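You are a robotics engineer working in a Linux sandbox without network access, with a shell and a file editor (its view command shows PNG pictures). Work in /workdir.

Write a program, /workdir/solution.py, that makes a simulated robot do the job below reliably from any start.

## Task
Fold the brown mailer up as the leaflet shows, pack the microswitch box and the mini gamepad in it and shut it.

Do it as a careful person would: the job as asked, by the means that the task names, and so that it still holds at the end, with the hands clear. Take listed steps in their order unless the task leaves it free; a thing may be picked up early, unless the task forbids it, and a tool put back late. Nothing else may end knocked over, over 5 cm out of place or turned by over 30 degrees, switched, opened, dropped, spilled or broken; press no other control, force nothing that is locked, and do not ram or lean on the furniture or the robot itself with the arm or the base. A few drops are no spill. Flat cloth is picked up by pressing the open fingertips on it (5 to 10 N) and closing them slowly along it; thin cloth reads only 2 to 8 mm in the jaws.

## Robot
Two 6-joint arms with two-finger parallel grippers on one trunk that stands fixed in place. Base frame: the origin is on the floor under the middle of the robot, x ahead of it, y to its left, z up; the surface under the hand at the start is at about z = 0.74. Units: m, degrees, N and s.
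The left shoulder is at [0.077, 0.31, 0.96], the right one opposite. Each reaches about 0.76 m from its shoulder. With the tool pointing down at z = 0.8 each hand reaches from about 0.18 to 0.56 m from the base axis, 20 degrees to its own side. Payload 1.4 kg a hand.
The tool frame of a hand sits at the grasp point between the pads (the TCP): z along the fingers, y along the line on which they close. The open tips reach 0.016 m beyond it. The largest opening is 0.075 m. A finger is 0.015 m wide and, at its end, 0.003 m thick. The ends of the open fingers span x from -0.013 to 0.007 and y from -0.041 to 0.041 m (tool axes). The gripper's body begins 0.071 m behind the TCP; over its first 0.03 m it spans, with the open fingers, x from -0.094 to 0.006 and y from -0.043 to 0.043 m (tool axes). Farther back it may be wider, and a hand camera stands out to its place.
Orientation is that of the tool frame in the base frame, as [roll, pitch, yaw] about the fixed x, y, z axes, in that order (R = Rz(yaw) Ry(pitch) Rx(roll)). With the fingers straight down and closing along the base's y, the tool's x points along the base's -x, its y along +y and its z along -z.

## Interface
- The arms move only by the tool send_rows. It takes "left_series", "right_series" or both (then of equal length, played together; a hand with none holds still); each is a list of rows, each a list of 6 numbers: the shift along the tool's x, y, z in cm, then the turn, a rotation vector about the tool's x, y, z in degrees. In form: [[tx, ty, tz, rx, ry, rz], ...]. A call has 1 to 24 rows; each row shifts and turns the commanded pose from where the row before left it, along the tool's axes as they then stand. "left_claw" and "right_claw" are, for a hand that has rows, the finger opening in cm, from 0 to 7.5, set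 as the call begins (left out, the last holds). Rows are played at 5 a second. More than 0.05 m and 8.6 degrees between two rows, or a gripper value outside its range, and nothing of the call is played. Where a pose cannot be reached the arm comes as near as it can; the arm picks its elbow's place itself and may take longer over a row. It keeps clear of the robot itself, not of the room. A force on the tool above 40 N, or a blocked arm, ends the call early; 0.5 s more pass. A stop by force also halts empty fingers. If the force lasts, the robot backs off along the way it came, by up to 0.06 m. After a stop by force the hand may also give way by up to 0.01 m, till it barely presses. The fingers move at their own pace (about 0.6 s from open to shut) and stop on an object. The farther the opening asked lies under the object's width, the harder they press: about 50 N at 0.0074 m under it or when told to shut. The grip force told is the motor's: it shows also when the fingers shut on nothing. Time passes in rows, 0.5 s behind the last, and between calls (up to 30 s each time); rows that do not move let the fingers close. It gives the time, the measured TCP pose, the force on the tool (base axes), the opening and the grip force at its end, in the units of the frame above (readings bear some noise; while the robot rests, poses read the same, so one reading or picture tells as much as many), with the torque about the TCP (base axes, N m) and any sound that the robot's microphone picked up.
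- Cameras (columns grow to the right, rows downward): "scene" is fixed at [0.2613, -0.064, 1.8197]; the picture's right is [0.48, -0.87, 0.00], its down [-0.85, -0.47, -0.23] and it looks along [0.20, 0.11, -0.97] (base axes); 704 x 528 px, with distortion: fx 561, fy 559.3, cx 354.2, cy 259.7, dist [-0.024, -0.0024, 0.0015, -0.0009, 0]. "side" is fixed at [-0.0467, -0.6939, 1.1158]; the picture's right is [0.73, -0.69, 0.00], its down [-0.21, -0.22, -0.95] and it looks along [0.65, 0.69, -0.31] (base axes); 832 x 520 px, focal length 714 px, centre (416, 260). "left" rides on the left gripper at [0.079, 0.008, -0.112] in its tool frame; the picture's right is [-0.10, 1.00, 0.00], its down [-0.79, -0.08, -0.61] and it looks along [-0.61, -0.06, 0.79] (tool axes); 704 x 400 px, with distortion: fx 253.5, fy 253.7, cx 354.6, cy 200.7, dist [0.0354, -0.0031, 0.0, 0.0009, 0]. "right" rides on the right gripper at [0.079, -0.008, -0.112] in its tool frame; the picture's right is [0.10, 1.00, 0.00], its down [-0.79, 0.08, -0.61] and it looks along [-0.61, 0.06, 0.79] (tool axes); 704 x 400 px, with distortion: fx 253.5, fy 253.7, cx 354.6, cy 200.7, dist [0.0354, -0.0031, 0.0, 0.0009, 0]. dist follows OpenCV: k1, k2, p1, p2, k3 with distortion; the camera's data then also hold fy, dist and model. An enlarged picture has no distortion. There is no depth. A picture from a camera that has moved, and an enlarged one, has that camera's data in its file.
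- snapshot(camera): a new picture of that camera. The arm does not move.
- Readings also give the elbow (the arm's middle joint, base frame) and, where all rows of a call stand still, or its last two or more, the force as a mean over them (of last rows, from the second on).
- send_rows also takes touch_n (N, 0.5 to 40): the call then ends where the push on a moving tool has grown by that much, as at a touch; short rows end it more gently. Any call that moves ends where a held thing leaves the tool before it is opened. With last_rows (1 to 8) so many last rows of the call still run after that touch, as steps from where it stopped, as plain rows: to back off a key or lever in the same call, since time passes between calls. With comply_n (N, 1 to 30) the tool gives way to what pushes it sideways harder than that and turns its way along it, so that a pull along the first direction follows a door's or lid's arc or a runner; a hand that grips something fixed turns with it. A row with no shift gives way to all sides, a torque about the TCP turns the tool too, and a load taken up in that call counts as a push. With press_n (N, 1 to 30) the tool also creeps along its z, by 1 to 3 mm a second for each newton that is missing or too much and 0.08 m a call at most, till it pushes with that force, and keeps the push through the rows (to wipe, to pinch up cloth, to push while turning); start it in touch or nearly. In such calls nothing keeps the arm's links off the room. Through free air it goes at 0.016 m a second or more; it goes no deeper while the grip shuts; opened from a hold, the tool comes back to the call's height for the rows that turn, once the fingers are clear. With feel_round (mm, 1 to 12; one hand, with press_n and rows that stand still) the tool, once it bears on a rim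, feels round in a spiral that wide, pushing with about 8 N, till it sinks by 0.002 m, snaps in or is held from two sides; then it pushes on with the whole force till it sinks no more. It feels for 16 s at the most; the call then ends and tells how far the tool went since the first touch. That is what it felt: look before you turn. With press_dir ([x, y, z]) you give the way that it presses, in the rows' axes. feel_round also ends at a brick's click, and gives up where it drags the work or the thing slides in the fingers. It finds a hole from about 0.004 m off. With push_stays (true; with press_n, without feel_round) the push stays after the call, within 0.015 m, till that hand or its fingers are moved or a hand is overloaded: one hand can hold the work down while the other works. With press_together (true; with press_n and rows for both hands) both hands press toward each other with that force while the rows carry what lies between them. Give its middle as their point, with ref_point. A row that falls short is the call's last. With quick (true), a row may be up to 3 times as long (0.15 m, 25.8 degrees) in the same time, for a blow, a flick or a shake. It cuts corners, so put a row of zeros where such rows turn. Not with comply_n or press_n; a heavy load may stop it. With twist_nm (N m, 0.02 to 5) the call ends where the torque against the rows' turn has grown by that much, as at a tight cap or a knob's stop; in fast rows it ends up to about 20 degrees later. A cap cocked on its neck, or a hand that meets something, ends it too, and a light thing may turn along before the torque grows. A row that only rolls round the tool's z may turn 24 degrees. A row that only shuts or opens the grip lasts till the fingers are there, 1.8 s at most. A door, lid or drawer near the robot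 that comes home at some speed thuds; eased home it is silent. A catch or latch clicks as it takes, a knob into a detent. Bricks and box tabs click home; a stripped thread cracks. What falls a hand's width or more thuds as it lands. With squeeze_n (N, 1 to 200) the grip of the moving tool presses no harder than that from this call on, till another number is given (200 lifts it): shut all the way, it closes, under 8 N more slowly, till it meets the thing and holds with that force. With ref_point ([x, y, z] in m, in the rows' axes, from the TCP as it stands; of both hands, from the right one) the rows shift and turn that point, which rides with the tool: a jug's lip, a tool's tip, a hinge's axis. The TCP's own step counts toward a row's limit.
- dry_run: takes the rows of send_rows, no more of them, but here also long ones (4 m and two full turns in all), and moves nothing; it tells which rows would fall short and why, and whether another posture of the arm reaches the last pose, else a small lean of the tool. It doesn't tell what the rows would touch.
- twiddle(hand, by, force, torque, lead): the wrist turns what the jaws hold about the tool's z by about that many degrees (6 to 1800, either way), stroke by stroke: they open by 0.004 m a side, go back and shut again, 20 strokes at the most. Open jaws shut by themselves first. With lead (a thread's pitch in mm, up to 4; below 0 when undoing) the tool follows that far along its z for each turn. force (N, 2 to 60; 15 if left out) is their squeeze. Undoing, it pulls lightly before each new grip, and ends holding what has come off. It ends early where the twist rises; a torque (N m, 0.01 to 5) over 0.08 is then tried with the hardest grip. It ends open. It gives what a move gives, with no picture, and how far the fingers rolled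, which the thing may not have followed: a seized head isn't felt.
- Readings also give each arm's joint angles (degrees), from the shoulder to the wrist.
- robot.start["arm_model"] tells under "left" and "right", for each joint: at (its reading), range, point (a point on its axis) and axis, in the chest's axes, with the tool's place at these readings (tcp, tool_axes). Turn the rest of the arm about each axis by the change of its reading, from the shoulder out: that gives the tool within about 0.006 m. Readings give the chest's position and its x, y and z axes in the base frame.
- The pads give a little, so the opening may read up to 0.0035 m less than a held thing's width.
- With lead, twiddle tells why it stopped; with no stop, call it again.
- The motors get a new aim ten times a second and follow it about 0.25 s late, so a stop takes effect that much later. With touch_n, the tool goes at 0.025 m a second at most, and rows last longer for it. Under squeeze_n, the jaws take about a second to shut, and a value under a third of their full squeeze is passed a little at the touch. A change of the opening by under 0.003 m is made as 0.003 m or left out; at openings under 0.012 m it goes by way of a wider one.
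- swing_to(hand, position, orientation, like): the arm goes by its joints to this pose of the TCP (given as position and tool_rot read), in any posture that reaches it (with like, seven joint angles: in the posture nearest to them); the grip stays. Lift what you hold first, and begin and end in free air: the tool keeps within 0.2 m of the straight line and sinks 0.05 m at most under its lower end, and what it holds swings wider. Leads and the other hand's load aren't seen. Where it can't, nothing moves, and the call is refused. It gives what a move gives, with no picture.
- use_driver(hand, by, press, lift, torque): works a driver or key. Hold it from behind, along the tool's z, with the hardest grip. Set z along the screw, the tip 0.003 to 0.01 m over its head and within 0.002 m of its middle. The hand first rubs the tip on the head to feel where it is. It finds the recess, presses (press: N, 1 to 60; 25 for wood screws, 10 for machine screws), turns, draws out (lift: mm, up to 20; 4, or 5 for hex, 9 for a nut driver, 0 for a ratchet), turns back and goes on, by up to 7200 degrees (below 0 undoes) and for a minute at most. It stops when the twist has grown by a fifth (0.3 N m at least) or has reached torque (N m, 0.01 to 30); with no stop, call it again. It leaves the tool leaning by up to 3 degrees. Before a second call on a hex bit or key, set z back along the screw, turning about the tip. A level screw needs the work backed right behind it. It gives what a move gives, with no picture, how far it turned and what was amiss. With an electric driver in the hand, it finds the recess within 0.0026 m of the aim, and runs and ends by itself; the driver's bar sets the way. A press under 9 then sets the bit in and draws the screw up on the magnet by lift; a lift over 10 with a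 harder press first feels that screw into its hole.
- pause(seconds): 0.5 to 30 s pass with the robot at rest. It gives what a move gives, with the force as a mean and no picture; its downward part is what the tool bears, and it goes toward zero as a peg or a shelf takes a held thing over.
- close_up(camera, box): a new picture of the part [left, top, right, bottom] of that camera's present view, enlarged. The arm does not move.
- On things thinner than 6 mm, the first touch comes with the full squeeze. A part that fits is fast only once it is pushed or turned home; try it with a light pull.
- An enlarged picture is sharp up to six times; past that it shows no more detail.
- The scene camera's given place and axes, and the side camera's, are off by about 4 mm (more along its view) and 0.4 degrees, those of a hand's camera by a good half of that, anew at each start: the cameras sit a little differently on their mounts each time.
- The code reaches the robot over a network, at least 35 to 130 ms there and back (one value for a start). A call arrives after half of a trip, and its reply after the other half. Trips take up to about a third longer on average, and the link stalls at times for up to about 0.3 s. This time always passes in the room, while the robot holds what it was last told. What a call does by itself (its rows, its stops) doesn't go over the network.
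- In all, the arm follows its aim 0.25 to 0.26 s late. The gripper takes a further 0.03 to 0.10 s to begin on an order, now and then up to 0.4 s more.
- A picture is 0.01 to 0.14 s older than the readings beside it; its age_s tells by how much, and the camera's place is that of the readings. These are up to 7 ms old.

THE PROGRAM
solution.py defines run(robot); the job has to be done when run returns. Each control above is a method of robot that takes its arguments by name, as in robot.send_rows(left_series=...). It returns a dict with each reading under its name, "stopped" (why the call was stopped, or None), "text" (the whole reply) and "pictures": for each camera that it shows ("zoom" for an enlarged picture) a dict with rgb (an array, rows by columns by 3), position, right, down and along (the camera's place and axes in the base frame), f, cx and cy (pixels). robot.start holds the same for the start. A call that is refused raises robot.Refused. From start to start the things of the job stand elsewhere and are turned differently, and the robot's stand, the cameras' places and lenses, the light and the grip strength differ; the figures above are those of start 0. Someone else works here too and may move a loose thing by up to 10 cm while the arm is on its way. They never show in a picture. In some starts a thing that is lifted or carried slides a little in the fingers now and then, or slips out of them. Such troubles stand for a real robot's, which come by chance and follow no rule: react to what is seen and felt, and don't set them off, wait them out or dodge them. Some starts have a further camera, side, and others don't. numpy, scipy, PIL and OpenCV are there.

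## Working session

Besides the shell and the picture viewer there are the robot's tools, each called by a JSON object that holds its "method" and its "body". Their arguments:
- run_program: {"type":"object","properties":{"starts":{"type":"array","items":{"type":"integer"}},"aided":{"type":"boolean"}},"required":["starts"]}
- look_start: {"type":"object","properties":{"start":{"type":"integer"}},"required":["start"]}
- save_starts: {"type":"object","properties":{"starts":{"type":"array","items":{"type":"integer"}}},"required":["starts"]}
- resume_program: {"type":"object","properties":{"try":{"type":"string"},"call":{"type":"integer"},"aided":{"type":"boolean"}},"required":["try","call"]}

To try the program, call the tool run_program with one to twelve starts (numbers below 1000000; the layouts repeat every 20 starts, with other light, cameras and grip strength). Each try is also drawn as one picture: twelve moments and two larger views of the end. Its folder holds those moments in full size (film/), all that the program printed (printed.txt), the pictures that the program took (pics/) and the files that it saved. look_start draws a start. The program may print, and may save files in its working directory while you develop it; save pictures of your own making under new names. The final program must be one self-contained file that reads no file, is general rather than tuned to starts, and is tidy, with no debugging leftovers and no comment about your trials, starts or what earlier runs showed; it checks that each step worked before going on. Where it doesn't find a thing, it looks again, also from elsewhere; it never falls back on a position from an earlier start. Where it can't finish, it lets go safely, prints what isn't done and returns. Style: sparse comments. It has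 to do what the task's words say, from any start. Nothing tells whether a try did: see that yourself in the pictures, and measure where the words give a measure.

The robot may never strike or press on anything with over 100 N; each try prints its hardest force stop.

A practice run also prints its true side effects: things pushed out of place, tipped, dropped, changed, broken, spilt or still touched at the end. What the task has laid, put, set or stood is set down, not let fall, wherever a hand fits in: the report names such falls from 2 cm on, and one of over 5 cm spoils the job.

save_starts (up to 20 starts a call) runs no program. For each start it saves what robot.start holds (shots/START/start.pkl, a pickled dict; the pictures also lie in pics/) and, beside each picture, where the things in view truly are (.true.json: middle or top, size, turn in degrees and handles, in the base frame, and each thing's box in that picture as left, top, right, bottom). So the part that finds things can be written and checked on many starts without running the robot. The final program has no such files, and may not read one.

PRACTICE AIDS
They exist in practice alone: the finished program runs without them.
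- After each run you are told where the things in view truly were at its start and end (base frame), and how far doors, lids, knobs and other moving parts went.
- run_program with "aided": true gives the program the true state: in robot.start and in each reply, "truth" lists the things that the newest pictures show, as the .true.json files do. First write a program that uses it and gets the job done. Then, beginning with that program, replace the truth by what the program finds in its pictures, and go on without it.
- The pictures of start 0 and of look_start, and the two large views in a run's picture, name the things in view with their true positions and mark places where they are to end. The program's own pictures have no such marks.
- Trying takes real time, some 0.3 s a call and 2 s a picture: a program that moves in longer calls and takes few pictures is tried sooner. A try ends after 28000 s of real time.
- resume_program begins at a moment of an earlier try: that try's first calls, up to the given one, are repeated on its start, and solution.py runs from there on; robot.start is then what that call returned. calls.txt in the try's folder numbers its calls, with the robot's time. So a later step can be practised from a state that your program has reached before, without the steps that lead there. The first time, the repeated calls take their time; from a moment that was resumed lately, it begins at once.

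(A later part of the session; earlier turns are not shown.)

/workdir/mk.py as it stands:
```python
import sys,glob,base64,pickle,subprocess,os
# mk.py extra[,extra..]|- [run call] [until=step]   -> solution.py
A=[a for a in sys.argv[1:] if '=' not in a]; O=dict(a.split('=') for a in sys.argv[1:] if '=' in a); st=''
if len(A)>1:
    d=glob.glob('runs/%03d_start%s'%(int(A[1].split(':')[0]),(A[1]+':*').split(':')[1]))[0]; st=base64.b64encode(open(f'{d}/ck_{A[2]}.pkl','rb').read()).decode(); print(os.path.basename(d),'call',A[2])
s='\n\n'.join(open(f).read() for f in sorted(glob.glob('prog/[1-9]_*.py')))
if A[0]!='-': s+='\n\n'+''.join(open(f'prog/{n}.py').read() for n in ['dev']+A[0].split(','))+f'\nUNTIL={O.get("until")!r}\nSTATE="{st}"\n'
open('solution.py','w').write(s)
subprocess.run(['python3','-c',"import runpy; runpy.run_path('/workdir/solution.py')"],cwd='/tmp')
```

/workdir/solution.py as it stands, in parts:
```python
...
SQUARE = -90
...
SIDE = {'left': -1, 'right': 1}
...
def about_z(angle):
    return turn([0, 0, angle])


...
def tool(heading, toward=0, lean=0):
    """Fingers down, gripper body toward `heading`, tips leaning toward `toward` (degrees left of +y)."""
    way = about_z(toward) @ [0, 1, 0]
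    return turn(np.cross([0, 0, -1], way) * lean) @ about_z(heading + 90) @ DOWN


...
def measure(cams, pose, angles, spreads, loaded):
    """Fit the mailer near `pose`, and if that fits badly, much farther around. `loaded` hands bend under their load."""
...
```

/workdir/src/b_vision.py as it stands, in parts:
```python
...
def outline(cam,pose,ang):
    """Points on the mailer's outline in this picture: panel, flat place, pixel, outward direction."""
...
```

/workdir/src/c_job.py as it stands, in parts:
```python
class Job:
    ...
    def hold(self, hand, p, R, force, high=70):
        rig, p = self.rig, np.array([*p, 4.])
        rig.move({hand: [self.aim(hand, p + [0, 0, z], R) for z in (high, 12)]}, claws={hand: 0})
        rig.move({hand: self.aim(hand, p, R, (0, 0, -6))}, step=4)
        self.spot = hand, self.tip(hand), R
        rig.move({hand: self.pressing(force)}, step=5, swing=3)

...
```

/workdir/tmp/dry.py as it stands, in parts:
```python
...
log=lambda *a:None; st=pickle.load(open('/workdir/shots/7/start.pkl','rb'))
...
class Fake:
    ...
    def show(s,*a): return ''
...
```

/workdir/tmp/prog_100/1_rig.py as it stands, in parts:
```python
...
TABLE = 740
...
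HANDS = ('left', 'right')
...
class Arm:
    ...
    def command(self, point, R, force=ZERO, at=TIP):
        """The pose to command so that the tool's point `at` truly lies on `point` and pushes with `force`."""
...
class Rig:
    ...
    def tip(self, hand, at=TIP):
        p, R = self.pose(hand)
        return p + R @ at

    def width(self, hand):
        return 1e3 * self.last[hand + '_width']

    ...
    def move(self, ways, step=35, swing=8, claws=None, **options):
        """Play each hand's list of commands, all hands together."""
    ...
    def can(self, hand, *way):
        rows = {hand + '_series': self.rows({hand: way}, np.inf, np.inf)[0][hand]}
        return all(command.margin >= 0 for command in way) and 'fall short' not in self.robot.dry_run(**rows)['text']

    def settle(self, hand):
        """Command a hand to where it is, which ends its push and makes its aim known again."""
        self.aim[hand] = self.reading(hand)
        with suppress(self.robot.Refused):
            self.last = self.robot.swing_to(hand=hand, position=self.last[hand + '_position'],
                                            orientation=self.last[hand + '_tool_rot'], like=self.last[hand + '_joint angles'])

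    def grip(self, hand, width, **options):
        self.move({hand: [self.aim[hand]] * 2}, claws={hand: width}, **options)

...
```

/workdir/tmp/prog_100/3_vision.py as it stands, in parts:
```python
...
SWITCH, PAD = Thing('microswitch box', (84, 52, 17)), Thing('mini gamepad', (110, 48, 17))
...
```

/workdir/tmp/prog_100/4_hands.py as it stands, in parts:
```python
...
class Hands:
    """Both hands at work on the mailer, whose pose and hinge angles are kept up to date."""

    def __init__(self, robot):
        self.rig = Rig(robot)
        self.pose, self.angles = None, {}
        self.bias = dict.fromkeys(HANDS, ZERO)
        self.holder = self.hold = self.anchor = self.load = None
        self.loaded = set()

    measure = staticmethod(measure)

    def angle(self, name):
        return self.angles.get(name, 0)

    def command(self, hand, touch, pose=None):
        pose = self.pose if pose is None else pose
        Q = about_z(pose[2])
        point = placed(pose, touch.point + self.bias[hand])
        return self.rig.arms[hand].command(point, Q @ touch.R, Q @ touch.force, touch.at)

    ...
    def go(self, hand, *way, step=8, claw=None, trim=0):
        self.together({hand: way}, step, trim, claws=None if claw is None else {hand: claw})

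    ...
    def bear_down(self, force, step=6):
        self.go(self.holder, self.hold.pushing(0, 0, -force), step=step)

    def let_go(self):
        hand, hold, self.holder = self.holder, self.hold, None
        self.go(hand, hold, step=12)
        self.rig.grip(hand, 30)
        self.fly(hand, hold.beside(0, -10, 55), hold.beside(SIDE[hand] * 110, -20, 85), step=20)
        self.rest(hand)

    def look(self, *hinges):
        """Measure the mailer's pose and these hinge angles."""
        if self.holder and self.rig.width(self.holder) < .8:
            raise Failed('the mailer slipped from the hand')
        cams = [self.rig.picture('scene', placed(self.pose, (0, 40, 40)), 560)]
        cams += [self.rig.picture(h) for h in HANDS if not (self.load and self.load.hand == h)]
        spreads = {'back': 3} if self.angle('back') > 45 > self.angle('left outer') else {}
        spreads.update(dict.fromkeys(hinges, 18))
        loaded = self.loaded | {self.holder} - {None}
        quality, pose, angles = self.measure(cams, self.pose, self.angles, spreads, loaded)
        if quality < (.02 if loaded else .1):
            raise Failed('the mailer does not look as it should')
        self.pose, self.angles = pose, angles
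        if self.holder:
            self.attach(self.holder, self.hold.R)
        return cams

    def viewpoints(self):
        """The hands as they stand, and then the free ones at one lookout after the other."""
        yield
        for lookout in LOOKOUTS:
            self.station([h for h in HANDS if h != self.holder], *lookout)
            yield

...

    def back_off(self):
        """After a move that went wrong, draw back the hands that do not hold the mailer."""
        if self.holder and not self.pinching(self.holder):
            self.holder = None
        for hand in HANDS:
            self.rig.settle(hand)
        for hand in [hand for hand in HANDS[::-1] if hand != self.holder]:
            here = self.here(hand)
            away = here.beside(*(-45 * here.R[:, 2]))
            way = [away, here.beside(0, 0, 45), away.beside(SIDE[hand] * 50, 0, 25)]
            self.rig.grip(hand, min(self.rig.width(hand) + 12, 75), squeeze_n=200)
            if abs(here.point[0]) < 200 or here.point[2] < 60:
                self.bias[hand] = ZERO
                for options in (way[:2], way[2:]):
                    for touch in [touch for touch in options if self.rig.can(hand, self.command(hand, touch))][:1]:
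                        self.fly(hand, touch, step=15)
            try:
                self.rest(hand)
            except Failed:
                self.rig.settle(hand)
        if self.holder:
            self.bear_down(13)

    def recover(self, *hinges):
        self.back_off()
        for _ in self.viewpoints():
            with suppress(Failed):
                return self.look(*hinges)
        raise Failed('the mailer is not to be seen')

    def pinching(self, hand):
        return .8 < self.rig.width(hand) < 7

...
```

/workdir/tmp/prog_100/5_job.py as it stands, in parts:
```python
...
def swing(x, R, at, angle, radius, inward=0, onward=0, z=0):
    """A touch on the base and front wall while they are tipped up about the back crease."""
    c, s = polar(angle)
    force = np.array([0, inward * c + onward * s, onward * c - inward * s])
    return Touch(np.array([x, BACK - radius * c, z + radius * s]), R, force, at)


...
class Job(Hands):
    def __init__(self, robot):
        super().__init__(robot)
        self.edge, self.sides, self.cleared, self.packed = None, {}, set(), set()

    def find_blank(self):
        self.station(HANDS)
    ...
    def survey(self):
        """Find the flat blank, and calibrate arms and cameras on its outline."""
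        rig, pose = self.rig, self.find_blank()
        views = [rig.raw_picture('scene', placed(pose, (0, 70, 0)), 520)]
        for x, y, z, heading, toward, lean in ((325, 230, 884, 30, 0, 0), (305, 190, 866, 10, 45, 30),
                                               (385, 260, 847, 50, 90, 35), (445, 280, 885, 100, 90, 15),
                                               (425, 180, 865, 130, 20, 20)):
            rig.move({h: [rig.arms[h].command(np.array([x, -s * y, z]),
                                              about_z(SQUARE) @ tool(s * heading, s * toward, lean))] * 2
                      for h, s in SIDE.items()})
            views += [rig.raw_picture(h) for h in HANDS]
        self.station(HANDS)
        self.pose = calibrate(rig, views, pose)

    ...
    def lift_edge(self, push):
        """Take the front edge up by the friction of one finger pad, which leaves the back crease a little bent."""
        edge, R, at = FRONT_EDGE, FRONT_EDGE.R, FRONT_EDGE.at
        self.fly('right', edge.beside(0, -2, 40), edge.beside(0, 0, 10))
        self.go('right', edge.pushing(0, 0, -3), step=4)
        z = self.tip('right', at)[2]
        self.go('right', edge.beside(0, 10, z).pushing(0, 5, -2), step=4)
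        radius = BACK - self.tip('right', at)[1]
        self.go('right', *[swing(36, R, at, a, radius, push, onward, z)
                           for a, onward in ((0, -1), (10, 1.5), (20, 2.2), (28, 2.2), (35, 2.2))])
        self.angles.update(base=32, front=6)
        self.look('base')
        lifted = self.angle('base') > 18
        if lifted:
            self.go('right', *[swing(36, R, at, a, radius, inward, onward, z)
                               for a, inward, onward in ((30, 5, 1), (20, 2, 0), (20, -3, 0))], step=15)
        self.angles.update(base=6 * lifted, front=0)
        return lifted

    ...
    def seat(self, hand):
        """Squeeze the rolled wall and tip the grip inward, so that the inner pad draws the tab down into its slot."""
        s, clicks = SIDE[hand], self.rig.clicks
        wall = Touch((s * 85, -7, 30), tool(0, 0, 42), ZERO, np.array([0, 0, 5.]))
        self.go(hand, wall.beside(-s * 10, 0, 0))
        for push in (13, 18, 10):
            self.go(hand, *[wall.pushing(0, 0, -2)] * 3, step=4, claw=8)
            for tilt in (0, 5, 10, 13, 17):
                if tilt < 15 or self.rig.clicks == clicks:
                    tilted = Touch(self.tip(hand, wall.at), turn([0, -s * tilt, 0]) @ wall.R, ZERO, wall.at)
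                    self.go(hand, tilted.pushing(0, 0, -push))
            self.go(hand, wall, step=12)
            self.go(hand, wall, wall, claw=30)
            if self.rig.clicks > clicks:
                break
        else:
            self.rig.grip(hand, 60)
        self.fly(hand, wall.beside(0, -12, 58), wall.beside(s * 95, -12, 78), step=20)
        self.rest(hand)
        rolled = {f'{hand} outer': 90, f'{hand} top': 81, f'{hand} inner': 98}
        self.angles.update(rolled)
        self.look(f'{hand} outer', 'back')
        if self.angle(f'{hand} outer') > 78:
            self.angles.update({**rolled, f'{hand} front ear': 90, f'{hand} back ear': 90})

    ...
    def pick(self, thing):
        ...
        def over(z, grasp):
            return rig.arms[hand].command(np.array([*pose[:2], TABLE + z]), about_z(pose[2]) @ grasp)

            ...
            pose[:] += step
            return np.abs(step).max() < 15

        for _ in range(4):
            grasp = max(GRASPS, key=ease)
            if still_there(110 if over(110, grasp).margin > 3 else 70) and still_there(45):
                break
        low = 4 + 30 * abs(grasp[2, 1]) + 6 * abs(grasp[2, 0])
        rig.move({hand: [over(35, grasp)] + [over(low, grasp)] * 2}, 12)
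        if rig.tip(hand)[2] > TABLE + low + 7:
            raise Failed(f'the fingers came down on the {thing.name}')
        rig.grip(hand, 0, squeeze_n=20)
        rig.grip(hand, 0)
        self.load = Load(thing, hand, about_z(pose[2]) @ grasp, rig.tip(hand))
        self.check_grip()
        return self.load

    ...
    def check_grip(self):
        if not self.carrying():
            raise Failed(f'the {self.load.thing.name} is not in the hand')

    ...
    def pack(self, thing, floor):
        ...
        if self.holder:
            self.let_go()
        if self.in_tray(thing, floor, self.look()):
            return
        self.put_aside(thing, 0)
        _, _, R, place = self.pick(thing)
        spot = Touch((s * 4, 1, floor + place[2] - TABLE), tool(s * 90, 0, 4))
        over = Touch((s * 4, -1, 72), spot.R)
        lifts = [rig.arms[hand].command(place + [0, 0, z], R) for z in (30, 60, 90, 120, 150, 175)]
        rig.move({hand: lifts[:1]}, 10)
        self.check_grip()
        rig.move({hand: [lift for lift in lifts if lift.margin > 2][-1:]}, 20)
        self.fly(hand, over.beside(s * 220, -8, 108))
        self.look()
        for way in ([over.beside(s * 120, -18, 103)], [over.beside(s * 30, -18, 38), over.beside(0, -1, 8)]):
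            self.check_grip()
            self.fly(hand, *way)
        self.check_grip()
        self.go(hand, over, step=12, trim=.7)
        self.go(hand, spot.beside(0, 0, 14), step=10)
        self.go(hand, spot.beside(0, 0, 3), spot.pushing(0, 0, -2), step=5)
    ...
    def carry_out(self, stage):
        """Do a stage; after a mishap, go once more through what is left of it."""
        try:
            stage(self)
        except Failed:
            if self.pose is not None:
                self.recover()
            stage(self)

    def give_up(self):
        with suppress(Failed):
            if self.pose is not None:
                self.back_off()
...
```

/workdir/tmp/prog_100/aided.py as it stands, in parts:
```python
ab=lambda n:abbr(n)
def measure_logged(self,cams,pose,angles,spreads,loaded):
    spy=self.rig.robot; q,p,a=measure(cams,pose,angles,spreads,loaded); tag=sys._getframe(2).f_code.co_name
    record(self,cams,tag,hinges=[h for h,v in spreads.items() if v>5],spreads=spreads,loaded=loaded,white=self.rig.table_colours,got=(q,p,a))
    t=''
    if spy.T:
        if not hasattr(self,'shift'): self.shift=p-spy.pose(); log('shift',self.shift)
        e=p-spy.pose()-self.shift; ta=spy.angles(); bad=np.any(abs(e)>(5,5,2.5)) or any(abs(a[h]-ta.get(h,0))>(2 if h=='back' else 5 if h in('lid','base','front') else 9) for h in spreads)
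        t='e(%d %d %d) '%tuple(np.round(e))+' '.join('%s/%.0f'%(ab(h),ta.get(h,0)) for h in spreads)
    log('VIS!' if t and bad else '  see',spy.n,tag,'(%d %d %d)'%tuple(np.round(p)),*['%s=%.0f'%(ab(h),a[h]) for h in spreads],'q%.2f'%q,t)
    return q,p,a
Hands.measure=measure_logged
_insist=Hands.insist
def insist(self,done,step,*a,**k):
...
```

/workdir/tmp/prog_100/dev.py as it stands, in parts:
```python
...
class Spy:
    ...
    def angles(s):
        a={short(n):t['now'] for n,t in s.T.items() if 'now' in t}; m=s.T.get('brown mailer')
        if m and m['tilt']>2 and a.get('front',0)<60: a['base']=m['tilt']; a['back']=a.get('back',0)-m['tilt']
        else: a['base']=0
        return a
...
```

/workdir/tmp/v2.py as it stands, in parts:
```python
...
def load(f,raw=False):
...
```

View /workdir/tmp/a.png

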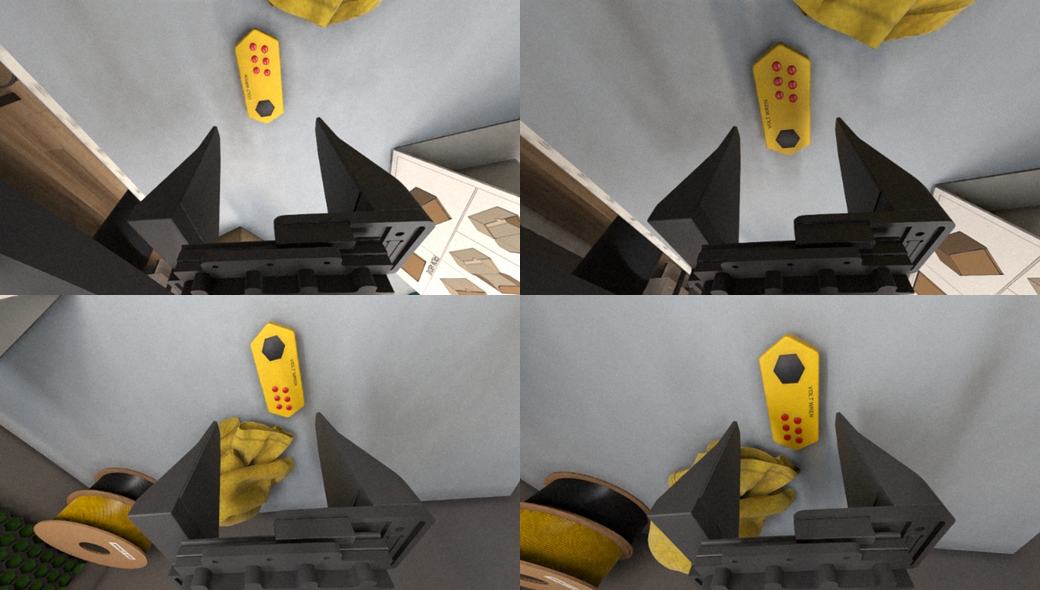

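```bash
cd /workdir && python3 - <<'EOF'
p='prog/5_job.py'; s=open(p).read()
def rep(a,b):
    global s
    assert s.count(a)==1,a
    s=s.replace(a,b)
rep("""        self.go('right', *[swing(36, R, at, a, radius, push, onward, z)
                           for a, onward in ((0, -1), (10, 1.5), (20, 2.2), (28, 2.2), (35, 2.2))])
""","""        way = [swing(36, R, at, a, radius, push, onward, z)
               for a, onward in ((0, -1), (10, 1.5), (20, 2.2), (30, 2.2), (36, 2.2))]
        self.go('right', *(way if self.rig.can('right', self.command('right', way[-1])) else way[:-1]))
""")
rep("""        if self.angle(f'{hand} outer') > 78:
            self.angles.update({**rolled,""","""        if self.angle(f'{hand} outer') > (62 if self.rig.clicks > clicks else 78):
            self.angles.update({**rolled,""")
rep("""        rig.move({hand: [over(35, grasp)] + [over(low, grasp)] * 2}, 12)
""","""        rig.move({hand: [over(35, grasp)] + [over(low, grasp)] * 2}, 12)
        rig.move({hand: [over(low - np.clip(rig.tip(hand)[2] - TABLE - low - 2, 0, 5), grasp)] * 2})
""")
open(p,'w').write(s)
EOF
grep -hE 'heard' runs/09[34]*/log.txt runs/100*/log.txt | sort | uniq -c; for d in runs/09[34]*/ runs/100*/; do grep -c 'heard: click' $d/log.txt; done | tr '\n' ' '; for d in runs/100*; do grep -E 'see .* pinch_ears .*front' $d/log.txt | awk '{printf "%s %s ", $(NF-1), $NF}'; echo -n '| '; done; echo; for d in runs/100*; do grep -E 'see .* leave_tuck|VIS. .* leave_tuck' $d/log.txt | awk '{printf "%s %s, ", $(NF-1), $NF}'; echo; done
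```

```text
     64    >> heard: click
      1    >> heard: thud
2 2 2 2 2 2 2 2 2 2 2 2 2 2 2 2 2 2 2 2 2 2 2 2 2 2 2 2 2 2 2 2 back/90 front/90 | back/88 front/87 | back/86 front/87 | back/87 front/88 | back/89 front/89 | back/89 front/88 | back/89 front/88 | back/88 front/88 | back/89 front/89 | back/88 front/89 | back/89 front/89 | back/88 front/88 | 
lid/50 tuck/22, lid/46 tuck/60, lid/92 tuck/88, 
lid/50 tuck/19, lid/47 tuck/61, lid/92 tuck/88, 
lid/50 tuck/22, lid/47 tuck/60, lid/92 tuck/88, 
lid/50 tuck/20, lid/47 tuck/60, lid/92 tuck/88, 
lid/50 tuck/21, lid/46 tuck/61, lid/92 tuck/88, 
lid/50 tuck/20, lid/47 tuck/61, lid/92 tuck/88, 
lid/50 tuck/21, lid/47 tuck/62, lid/92 tuck/88, 
lid/50 tuck/22, lid/46 tuck/62, lid/79 tuck/99, 
lid/50 tuck/20, lid/47 tuck/61, lid/92 tuck/88, 
lid/50 tuck/21, lid/46 tuck/62, lid/92 tuck/88, 
lid/50 tuck/20, lid/48 tuck/60, lid/92 tuck/88, 
lid/50 tuck/21, lid/47 tuck/61, lid/92 tuck/88, 
```

```bash
cd /workdir && grep -h '^calib' runs/089*/log.txt runs/09[349]*/log.txt runs/100*/log.txt | tr -d '[]' | awk '{print $2, int($4), int($5), int($6)}' | sort -n | head -12 | tr '\n' ';'; echo; grep -h '^edge' runs/089*/log.txt runs/09[349]*/log.txt runs/100*/log.txt | awk '{printf "%d/%d ", $2,$3}'; echo; grep -h '^shift' runs/09[349]*/log.txt runs/100*/log.txt | tr -d '[]' | awk '{printf "%.0f,%.0f,%.1f  ", $2,$3,$4}'
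```

```text
9 322 62 -122;10 241 -69 -104;10 245 -70 -105;10 321 62 -122;10 330 52 -125;11 257 -26 -122;11 260 -26 -122;11 265 -97 -65;11 265 -98 -65;11 266 -97 -65;11 278 -86 -62;11 279 -85 -62;
298/0 100/0 186/0 190/0 284/0 144/0 140/0 134/0 280/0 144/138 236/0 234/0 188/0 182/0 280/0 182/0 116/0 234/0 184/0 284/0 168/0 142/0 188/0 188/0 282/0 178/0 168/0 234/0 280/0 156/138 168/0 234/0 188/0 236/0 280/0 146/138 142/0 234/0 176/0 188/0 188/0 232/0 146/0 234/0 188/0 116/0 
-3,0,0.1  -2,-0,-0.1  -2,0,-0.1  -2,0,0.1  -0,-1,0.1  -2,-0,0.0  -1,1,0.0  -1,1,-0.2  -1,-1,0.0  -1,0,-0.2  -1,1,-0.1  -2,-2,0.0  -3,-2,-0.1  -3,-1,-0.0  -1,0,-0.0  -2,-1,-0.0  -2,1,0.1  -2,-0,-0.1  -2,0,0.3  -2,-0,-0.0  -2,-1,-0.2  -2,-1,-0.3  -2,-0,0.0  -1,-1,-0.2  -1,-0,-0.2  -1,0,-0.2  -3,-0,-0.0  -1,-1,-0.2  -2,-1,0.1  -2,0,-0.0  -2,-1,-0.0  -0,-0,-0.1  -2,-1,-0.1  -2,-0,-0.1  -1,-0,-0.0  -2,0,0.1  -0,-0,0.0  -1,-1,0.0  
```

```bash
cd /workdir && python3 - <<'EOF'
def edit(p,*pairs):
    s=open(p).read()
    for a,b in pairs:
        assert s.count(a)==1,(p,a)
        s=s.replace(a,b)
    open(p,'w').write(s)
edit('prog/4_hands.py',("    measure = staticmethod(measure)\n\n",""),("self.measure(cams","measure(cams"))
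edit('prog/aided.py',("def measure_logged(self,cams,pose,angles,spreads,loaded):\n    spy=self.rig.robot; q,p,a=measure(","_measure=measure\ndef measure(cams,pose,angles,spreads,loaded):\n    self=sys._getframe(1).f_locals['self']; spy=self.rig.robot; q,p,a=_measure("),("Hands.measure=measure_logged\n",""))
edit('prog/5_job.py',
("""        self.edge, self.sides, self.cleared, self.packed = None, {}, set(), set()
""","""        self.edge, self.sides, self.cleared, self.packed = None, {}, set(), set()
        self.surveys = 0
"""),
("""        \"\"\"Find the flat blank, and calibrate arms and cameras on its outline.\"\"\"
        rig, pose = self.rig, self.find_blank()
""","""        \"\"\"Find the flat blank, and calibrate arms and cameras on its outline; from higher up if done again.\"\"\"
        rig, pose, higher = self.rig, self.find_blank(), 45 * self.surveys
        self.surveys += 1
"""),
("np.array([x, -s * y, z]),\n","np.array([x, -s * y, z + higher]),\n"),
("""        lifts = [rig.arms[hand].command(place + [0, 0, z], R) for z in (30, 60, 90, 120, 150, 175)]
        rig.move({hand: lifts[:1]}, 10)
        self.check_grip()
        rig.move({hand: [lift for lift in lifts if lift.margin > 2][-1:]}, 20)
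""","""        *lifts, first = [rig.arms[hand].command(place + [0, 0, z], R) for z in (175, 150, 120, 90, 60, 30)]
        rig.move({hand: [first]}, 10)
        self.check_grip()
        rig.move({hand: [next((lift for lift in lifts if lift.margin > 2), first)]}, 20)
"""),
("""        with suppress(Failed):
            if self.pose is not None:
                self.back_off()
            if self.holder:
                self.let_go()
""","""        if self.pose is not None:
            with suppress(Failed):
                self.back_off()
        if self.holder:
            with suppress(Failed):
                self.let_go()
"""))
edit('mk.py',("if A[0]!='-':","if A[0]=='-': s=''.join(l for l in s.splitlines(True) if not l.lstrip().startswith('log('))\nif A[0]!='-':"))
EOF
python3 mk.py - && wc solution.py && grep -n 'log(\|open(\|traceback\|sys\.\|truth' solution.py; python3 -m pyflakes solution.py 2>&1 | head; awk 'length>125' solution.py | wc -l; awk '{if(length>m)m=length}END{print m}' solution.py; grep -c '#' solution.py; cp solution.py tmp/final_a.py
cat > prog/x.py <<'EOF'
_survey=Job.survey
def survey(job): job.surveys=1; _survey(job)
Job.survey=survey
EOF
python3 mk.py aided && python3 tmp/dry.py to=raise_walls | head -3; python3 - <<'EOF'
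import sys
sys.argv=['x']
exec(open('/workdir/tmp/dry.py').read().split("job=Job(Fake())")[0])
job=Job(Fake())
for hi in (0,45):
  print([round(job.rig.arms[h].command(np.array([x,-s*y,z+hi]),about_z(SQUARE)@tool(s*he,s*to,le)).margin) for x,y,z,he,to,le in ((325, 230, 884, 30, 0, 0), (305, 190, 866, 10, 45, 30),(385, 260, 847, 50, 90, 35), (445, 280, 885, 100, 90, 15),(425, 180, 865, 130, 20, 20)) for h,s in SIDE.items()])
EOF
```

```text
 1772 10281 84843 solution.py
196:        self.light, self.brown = np.log(total / 3.2), (r - b) / total
python3.13: No module named pyflakes
4
128
2
carry_out:1749/tip_base:1115 l p0 finger-back 0
carry_out:1749/crease_back:1147 l p0 finger-tuck -0
[29, 29, 34, 34, 33, 33, 20, 20, 13, 13]
[19, 19, 42, 42, 24, 24, 15, 15, 13, 13]
```

```bash
cd /workdir && python3 - <<'EOF'
def edit(p,*pairs):
    s=open(p).read()
    for a,b in pairs:
        assert s.count(a)==1,(p,a)
        s=s.replace(a,b)
    open(p,'w').write(s)
edit('prog/4_hands.py',
("""    def back_off(self):
        \"\"\"After a move that went wrong, draw back the hands that do not hold the mailer.\"\"\"
        if self.holder and not self.pinching(self.holder):
            self.holder = None
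        for hand in HANDS:
            self.rig.settle(hand)
""","""    def still_held(self):
        \"\"\"Press the held mailer to the table, and tell whether the fingers still have it where they took it.\"\"\"
        if not self.pinching(self.holder):
            return False
        try:
            self.bear_down(13)
        except Failed:
            return False
        return self.tip(self.holder)[2] < self.hold.point[2] + 14

    def back_off(self):
        \"\"\"After a move that went wrong, draw back the hands that do not hold the mailer.\"\"\"
        for hand in HANDS:
            self.rig.settle(hand)
        if self.holder and not self.still_held():
            self.rig.settle(self.holder)
            self.holder = None
"""),
("""                self.rig.settle(hand)
        if self.holder:
            self.bear_down(13)
""","""                self.rig.settle(hand)
"""),
("""        self.back_off()
        for _ in self.viewpoints():
            with suppress(Failed):
                return self.look(*hinges)
""","""        holder = self.holder
        self.back_off()
        sprung = ('front', 'back') if self.holder != holder else ()
        for _ in self.viewpoints():
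            with suppress(Failed):
                return self.look(*sprung, *hinges)
"""))
EOF
cat > prog/x.py <<'EOF'
PLAN={(412,-28):('hi','roll1','S0'),(342,53):('roll2','P2'),(330,-89):('stand','P1'),(362,68):('roll1out','S3'),(324,63):('hi','ear','P0'),(344,-3):('wing','S2'),(428,-63):('slide','P3')}
def todo(job):
    if not hasattr(job,'todo'):
        c=1e3*np.array(job.rig.robot.T['brown mailer']['centre'][:2]); job.todo=set(PLAN[min(PLAN,key=lambda k:np.hypot(*(c-k)))]); job.cg=0
    return job.todo
_survey=Job.survey
def survey(job):
    if 'hi' in todo(job): job.surveys=1
    _survey(job)
Job.survey=survey
def lose(job,tag,hand,up):
    if tag not in todo(job): return
    job.todo.discard(tag); log('INJECT',tag); rig=job.rig; a=rig.aim[hand]
    if up and hand not in job.loaded: rig.grip(hand,rig.width(hand)+9)
    elif up: rig.settle(hand); a=rig.aim[hand]; rig.grip(hand,rig.width(hand)+9)
    else: rig.grip(hand,rig.width(hand)+9)
    if up: rig.move({hand:[a._replace(position=a.position+[0,0,up])]},10)
    rig.grip(hand,0); log('   now w%.1f'%rig.width(hand),rig.robot.show(),[(n[:9],t['centre'],t.get('tilt')) for n,t in rig.robot.T.items() if n.startswith('mi')] if tag[0] in 'SP' else '')
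_go=Hands.go
def go(job,hand,*way,**k):
    f=sys._getframe(1).f_code.co_name
    if f=='roll' and hand==job.holder and way[-1].force[2]==-16:
        for tag,up in ((('roll1',0),('roll1out',25)) if hand=='left' and job.angle('right outer')<78 else (('roll2',0),)): lose(job,tag,hand,up)
    if f=='stand_walls':
        _go(job,hand,*way[:4],**k) if 'stand' in todo(job) else 0
        if 'stand' in job.todo: lose(job,'stand',hand,35); way=way[4:]
    if f=='fold_flap' and k.get('trim'): lose(job,'wing' if job.packed else 'ear',job.holder,35)
    _go(job,hand,*way,**k)
Hands.go=go
_slide=Job.slide
def slide(job,goal):
    lose(job,'slide',job.holder,35); _slide(job,goal)
Job.slide=slide
_check=Job.check_grip
def check_grip(job):
    if sys._getframe(1).f_code.co_name=='pack':
        t='S' if job.load.thing is SWITCH else 'P'; x,_,z=job.tip(job.load.hand)
        lose(job,t+('0' if z<60 else '1' if abs(x)>190 else '2' if abs(x)>80 else '3'),job.load.hand,0)
    _check(job)
Job.check_grip=check_grip
EOF
python3 mk.py aided && python3 tmp/dry.py from=close | head -2; python3 mk.py aided,x
```

```text
carry_out:1760/lower_lid:1568 r motor chest 2
carry_out:1760/tuck_in:1746/crease_tuck:1633 r p0 finger-tuck -1
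```

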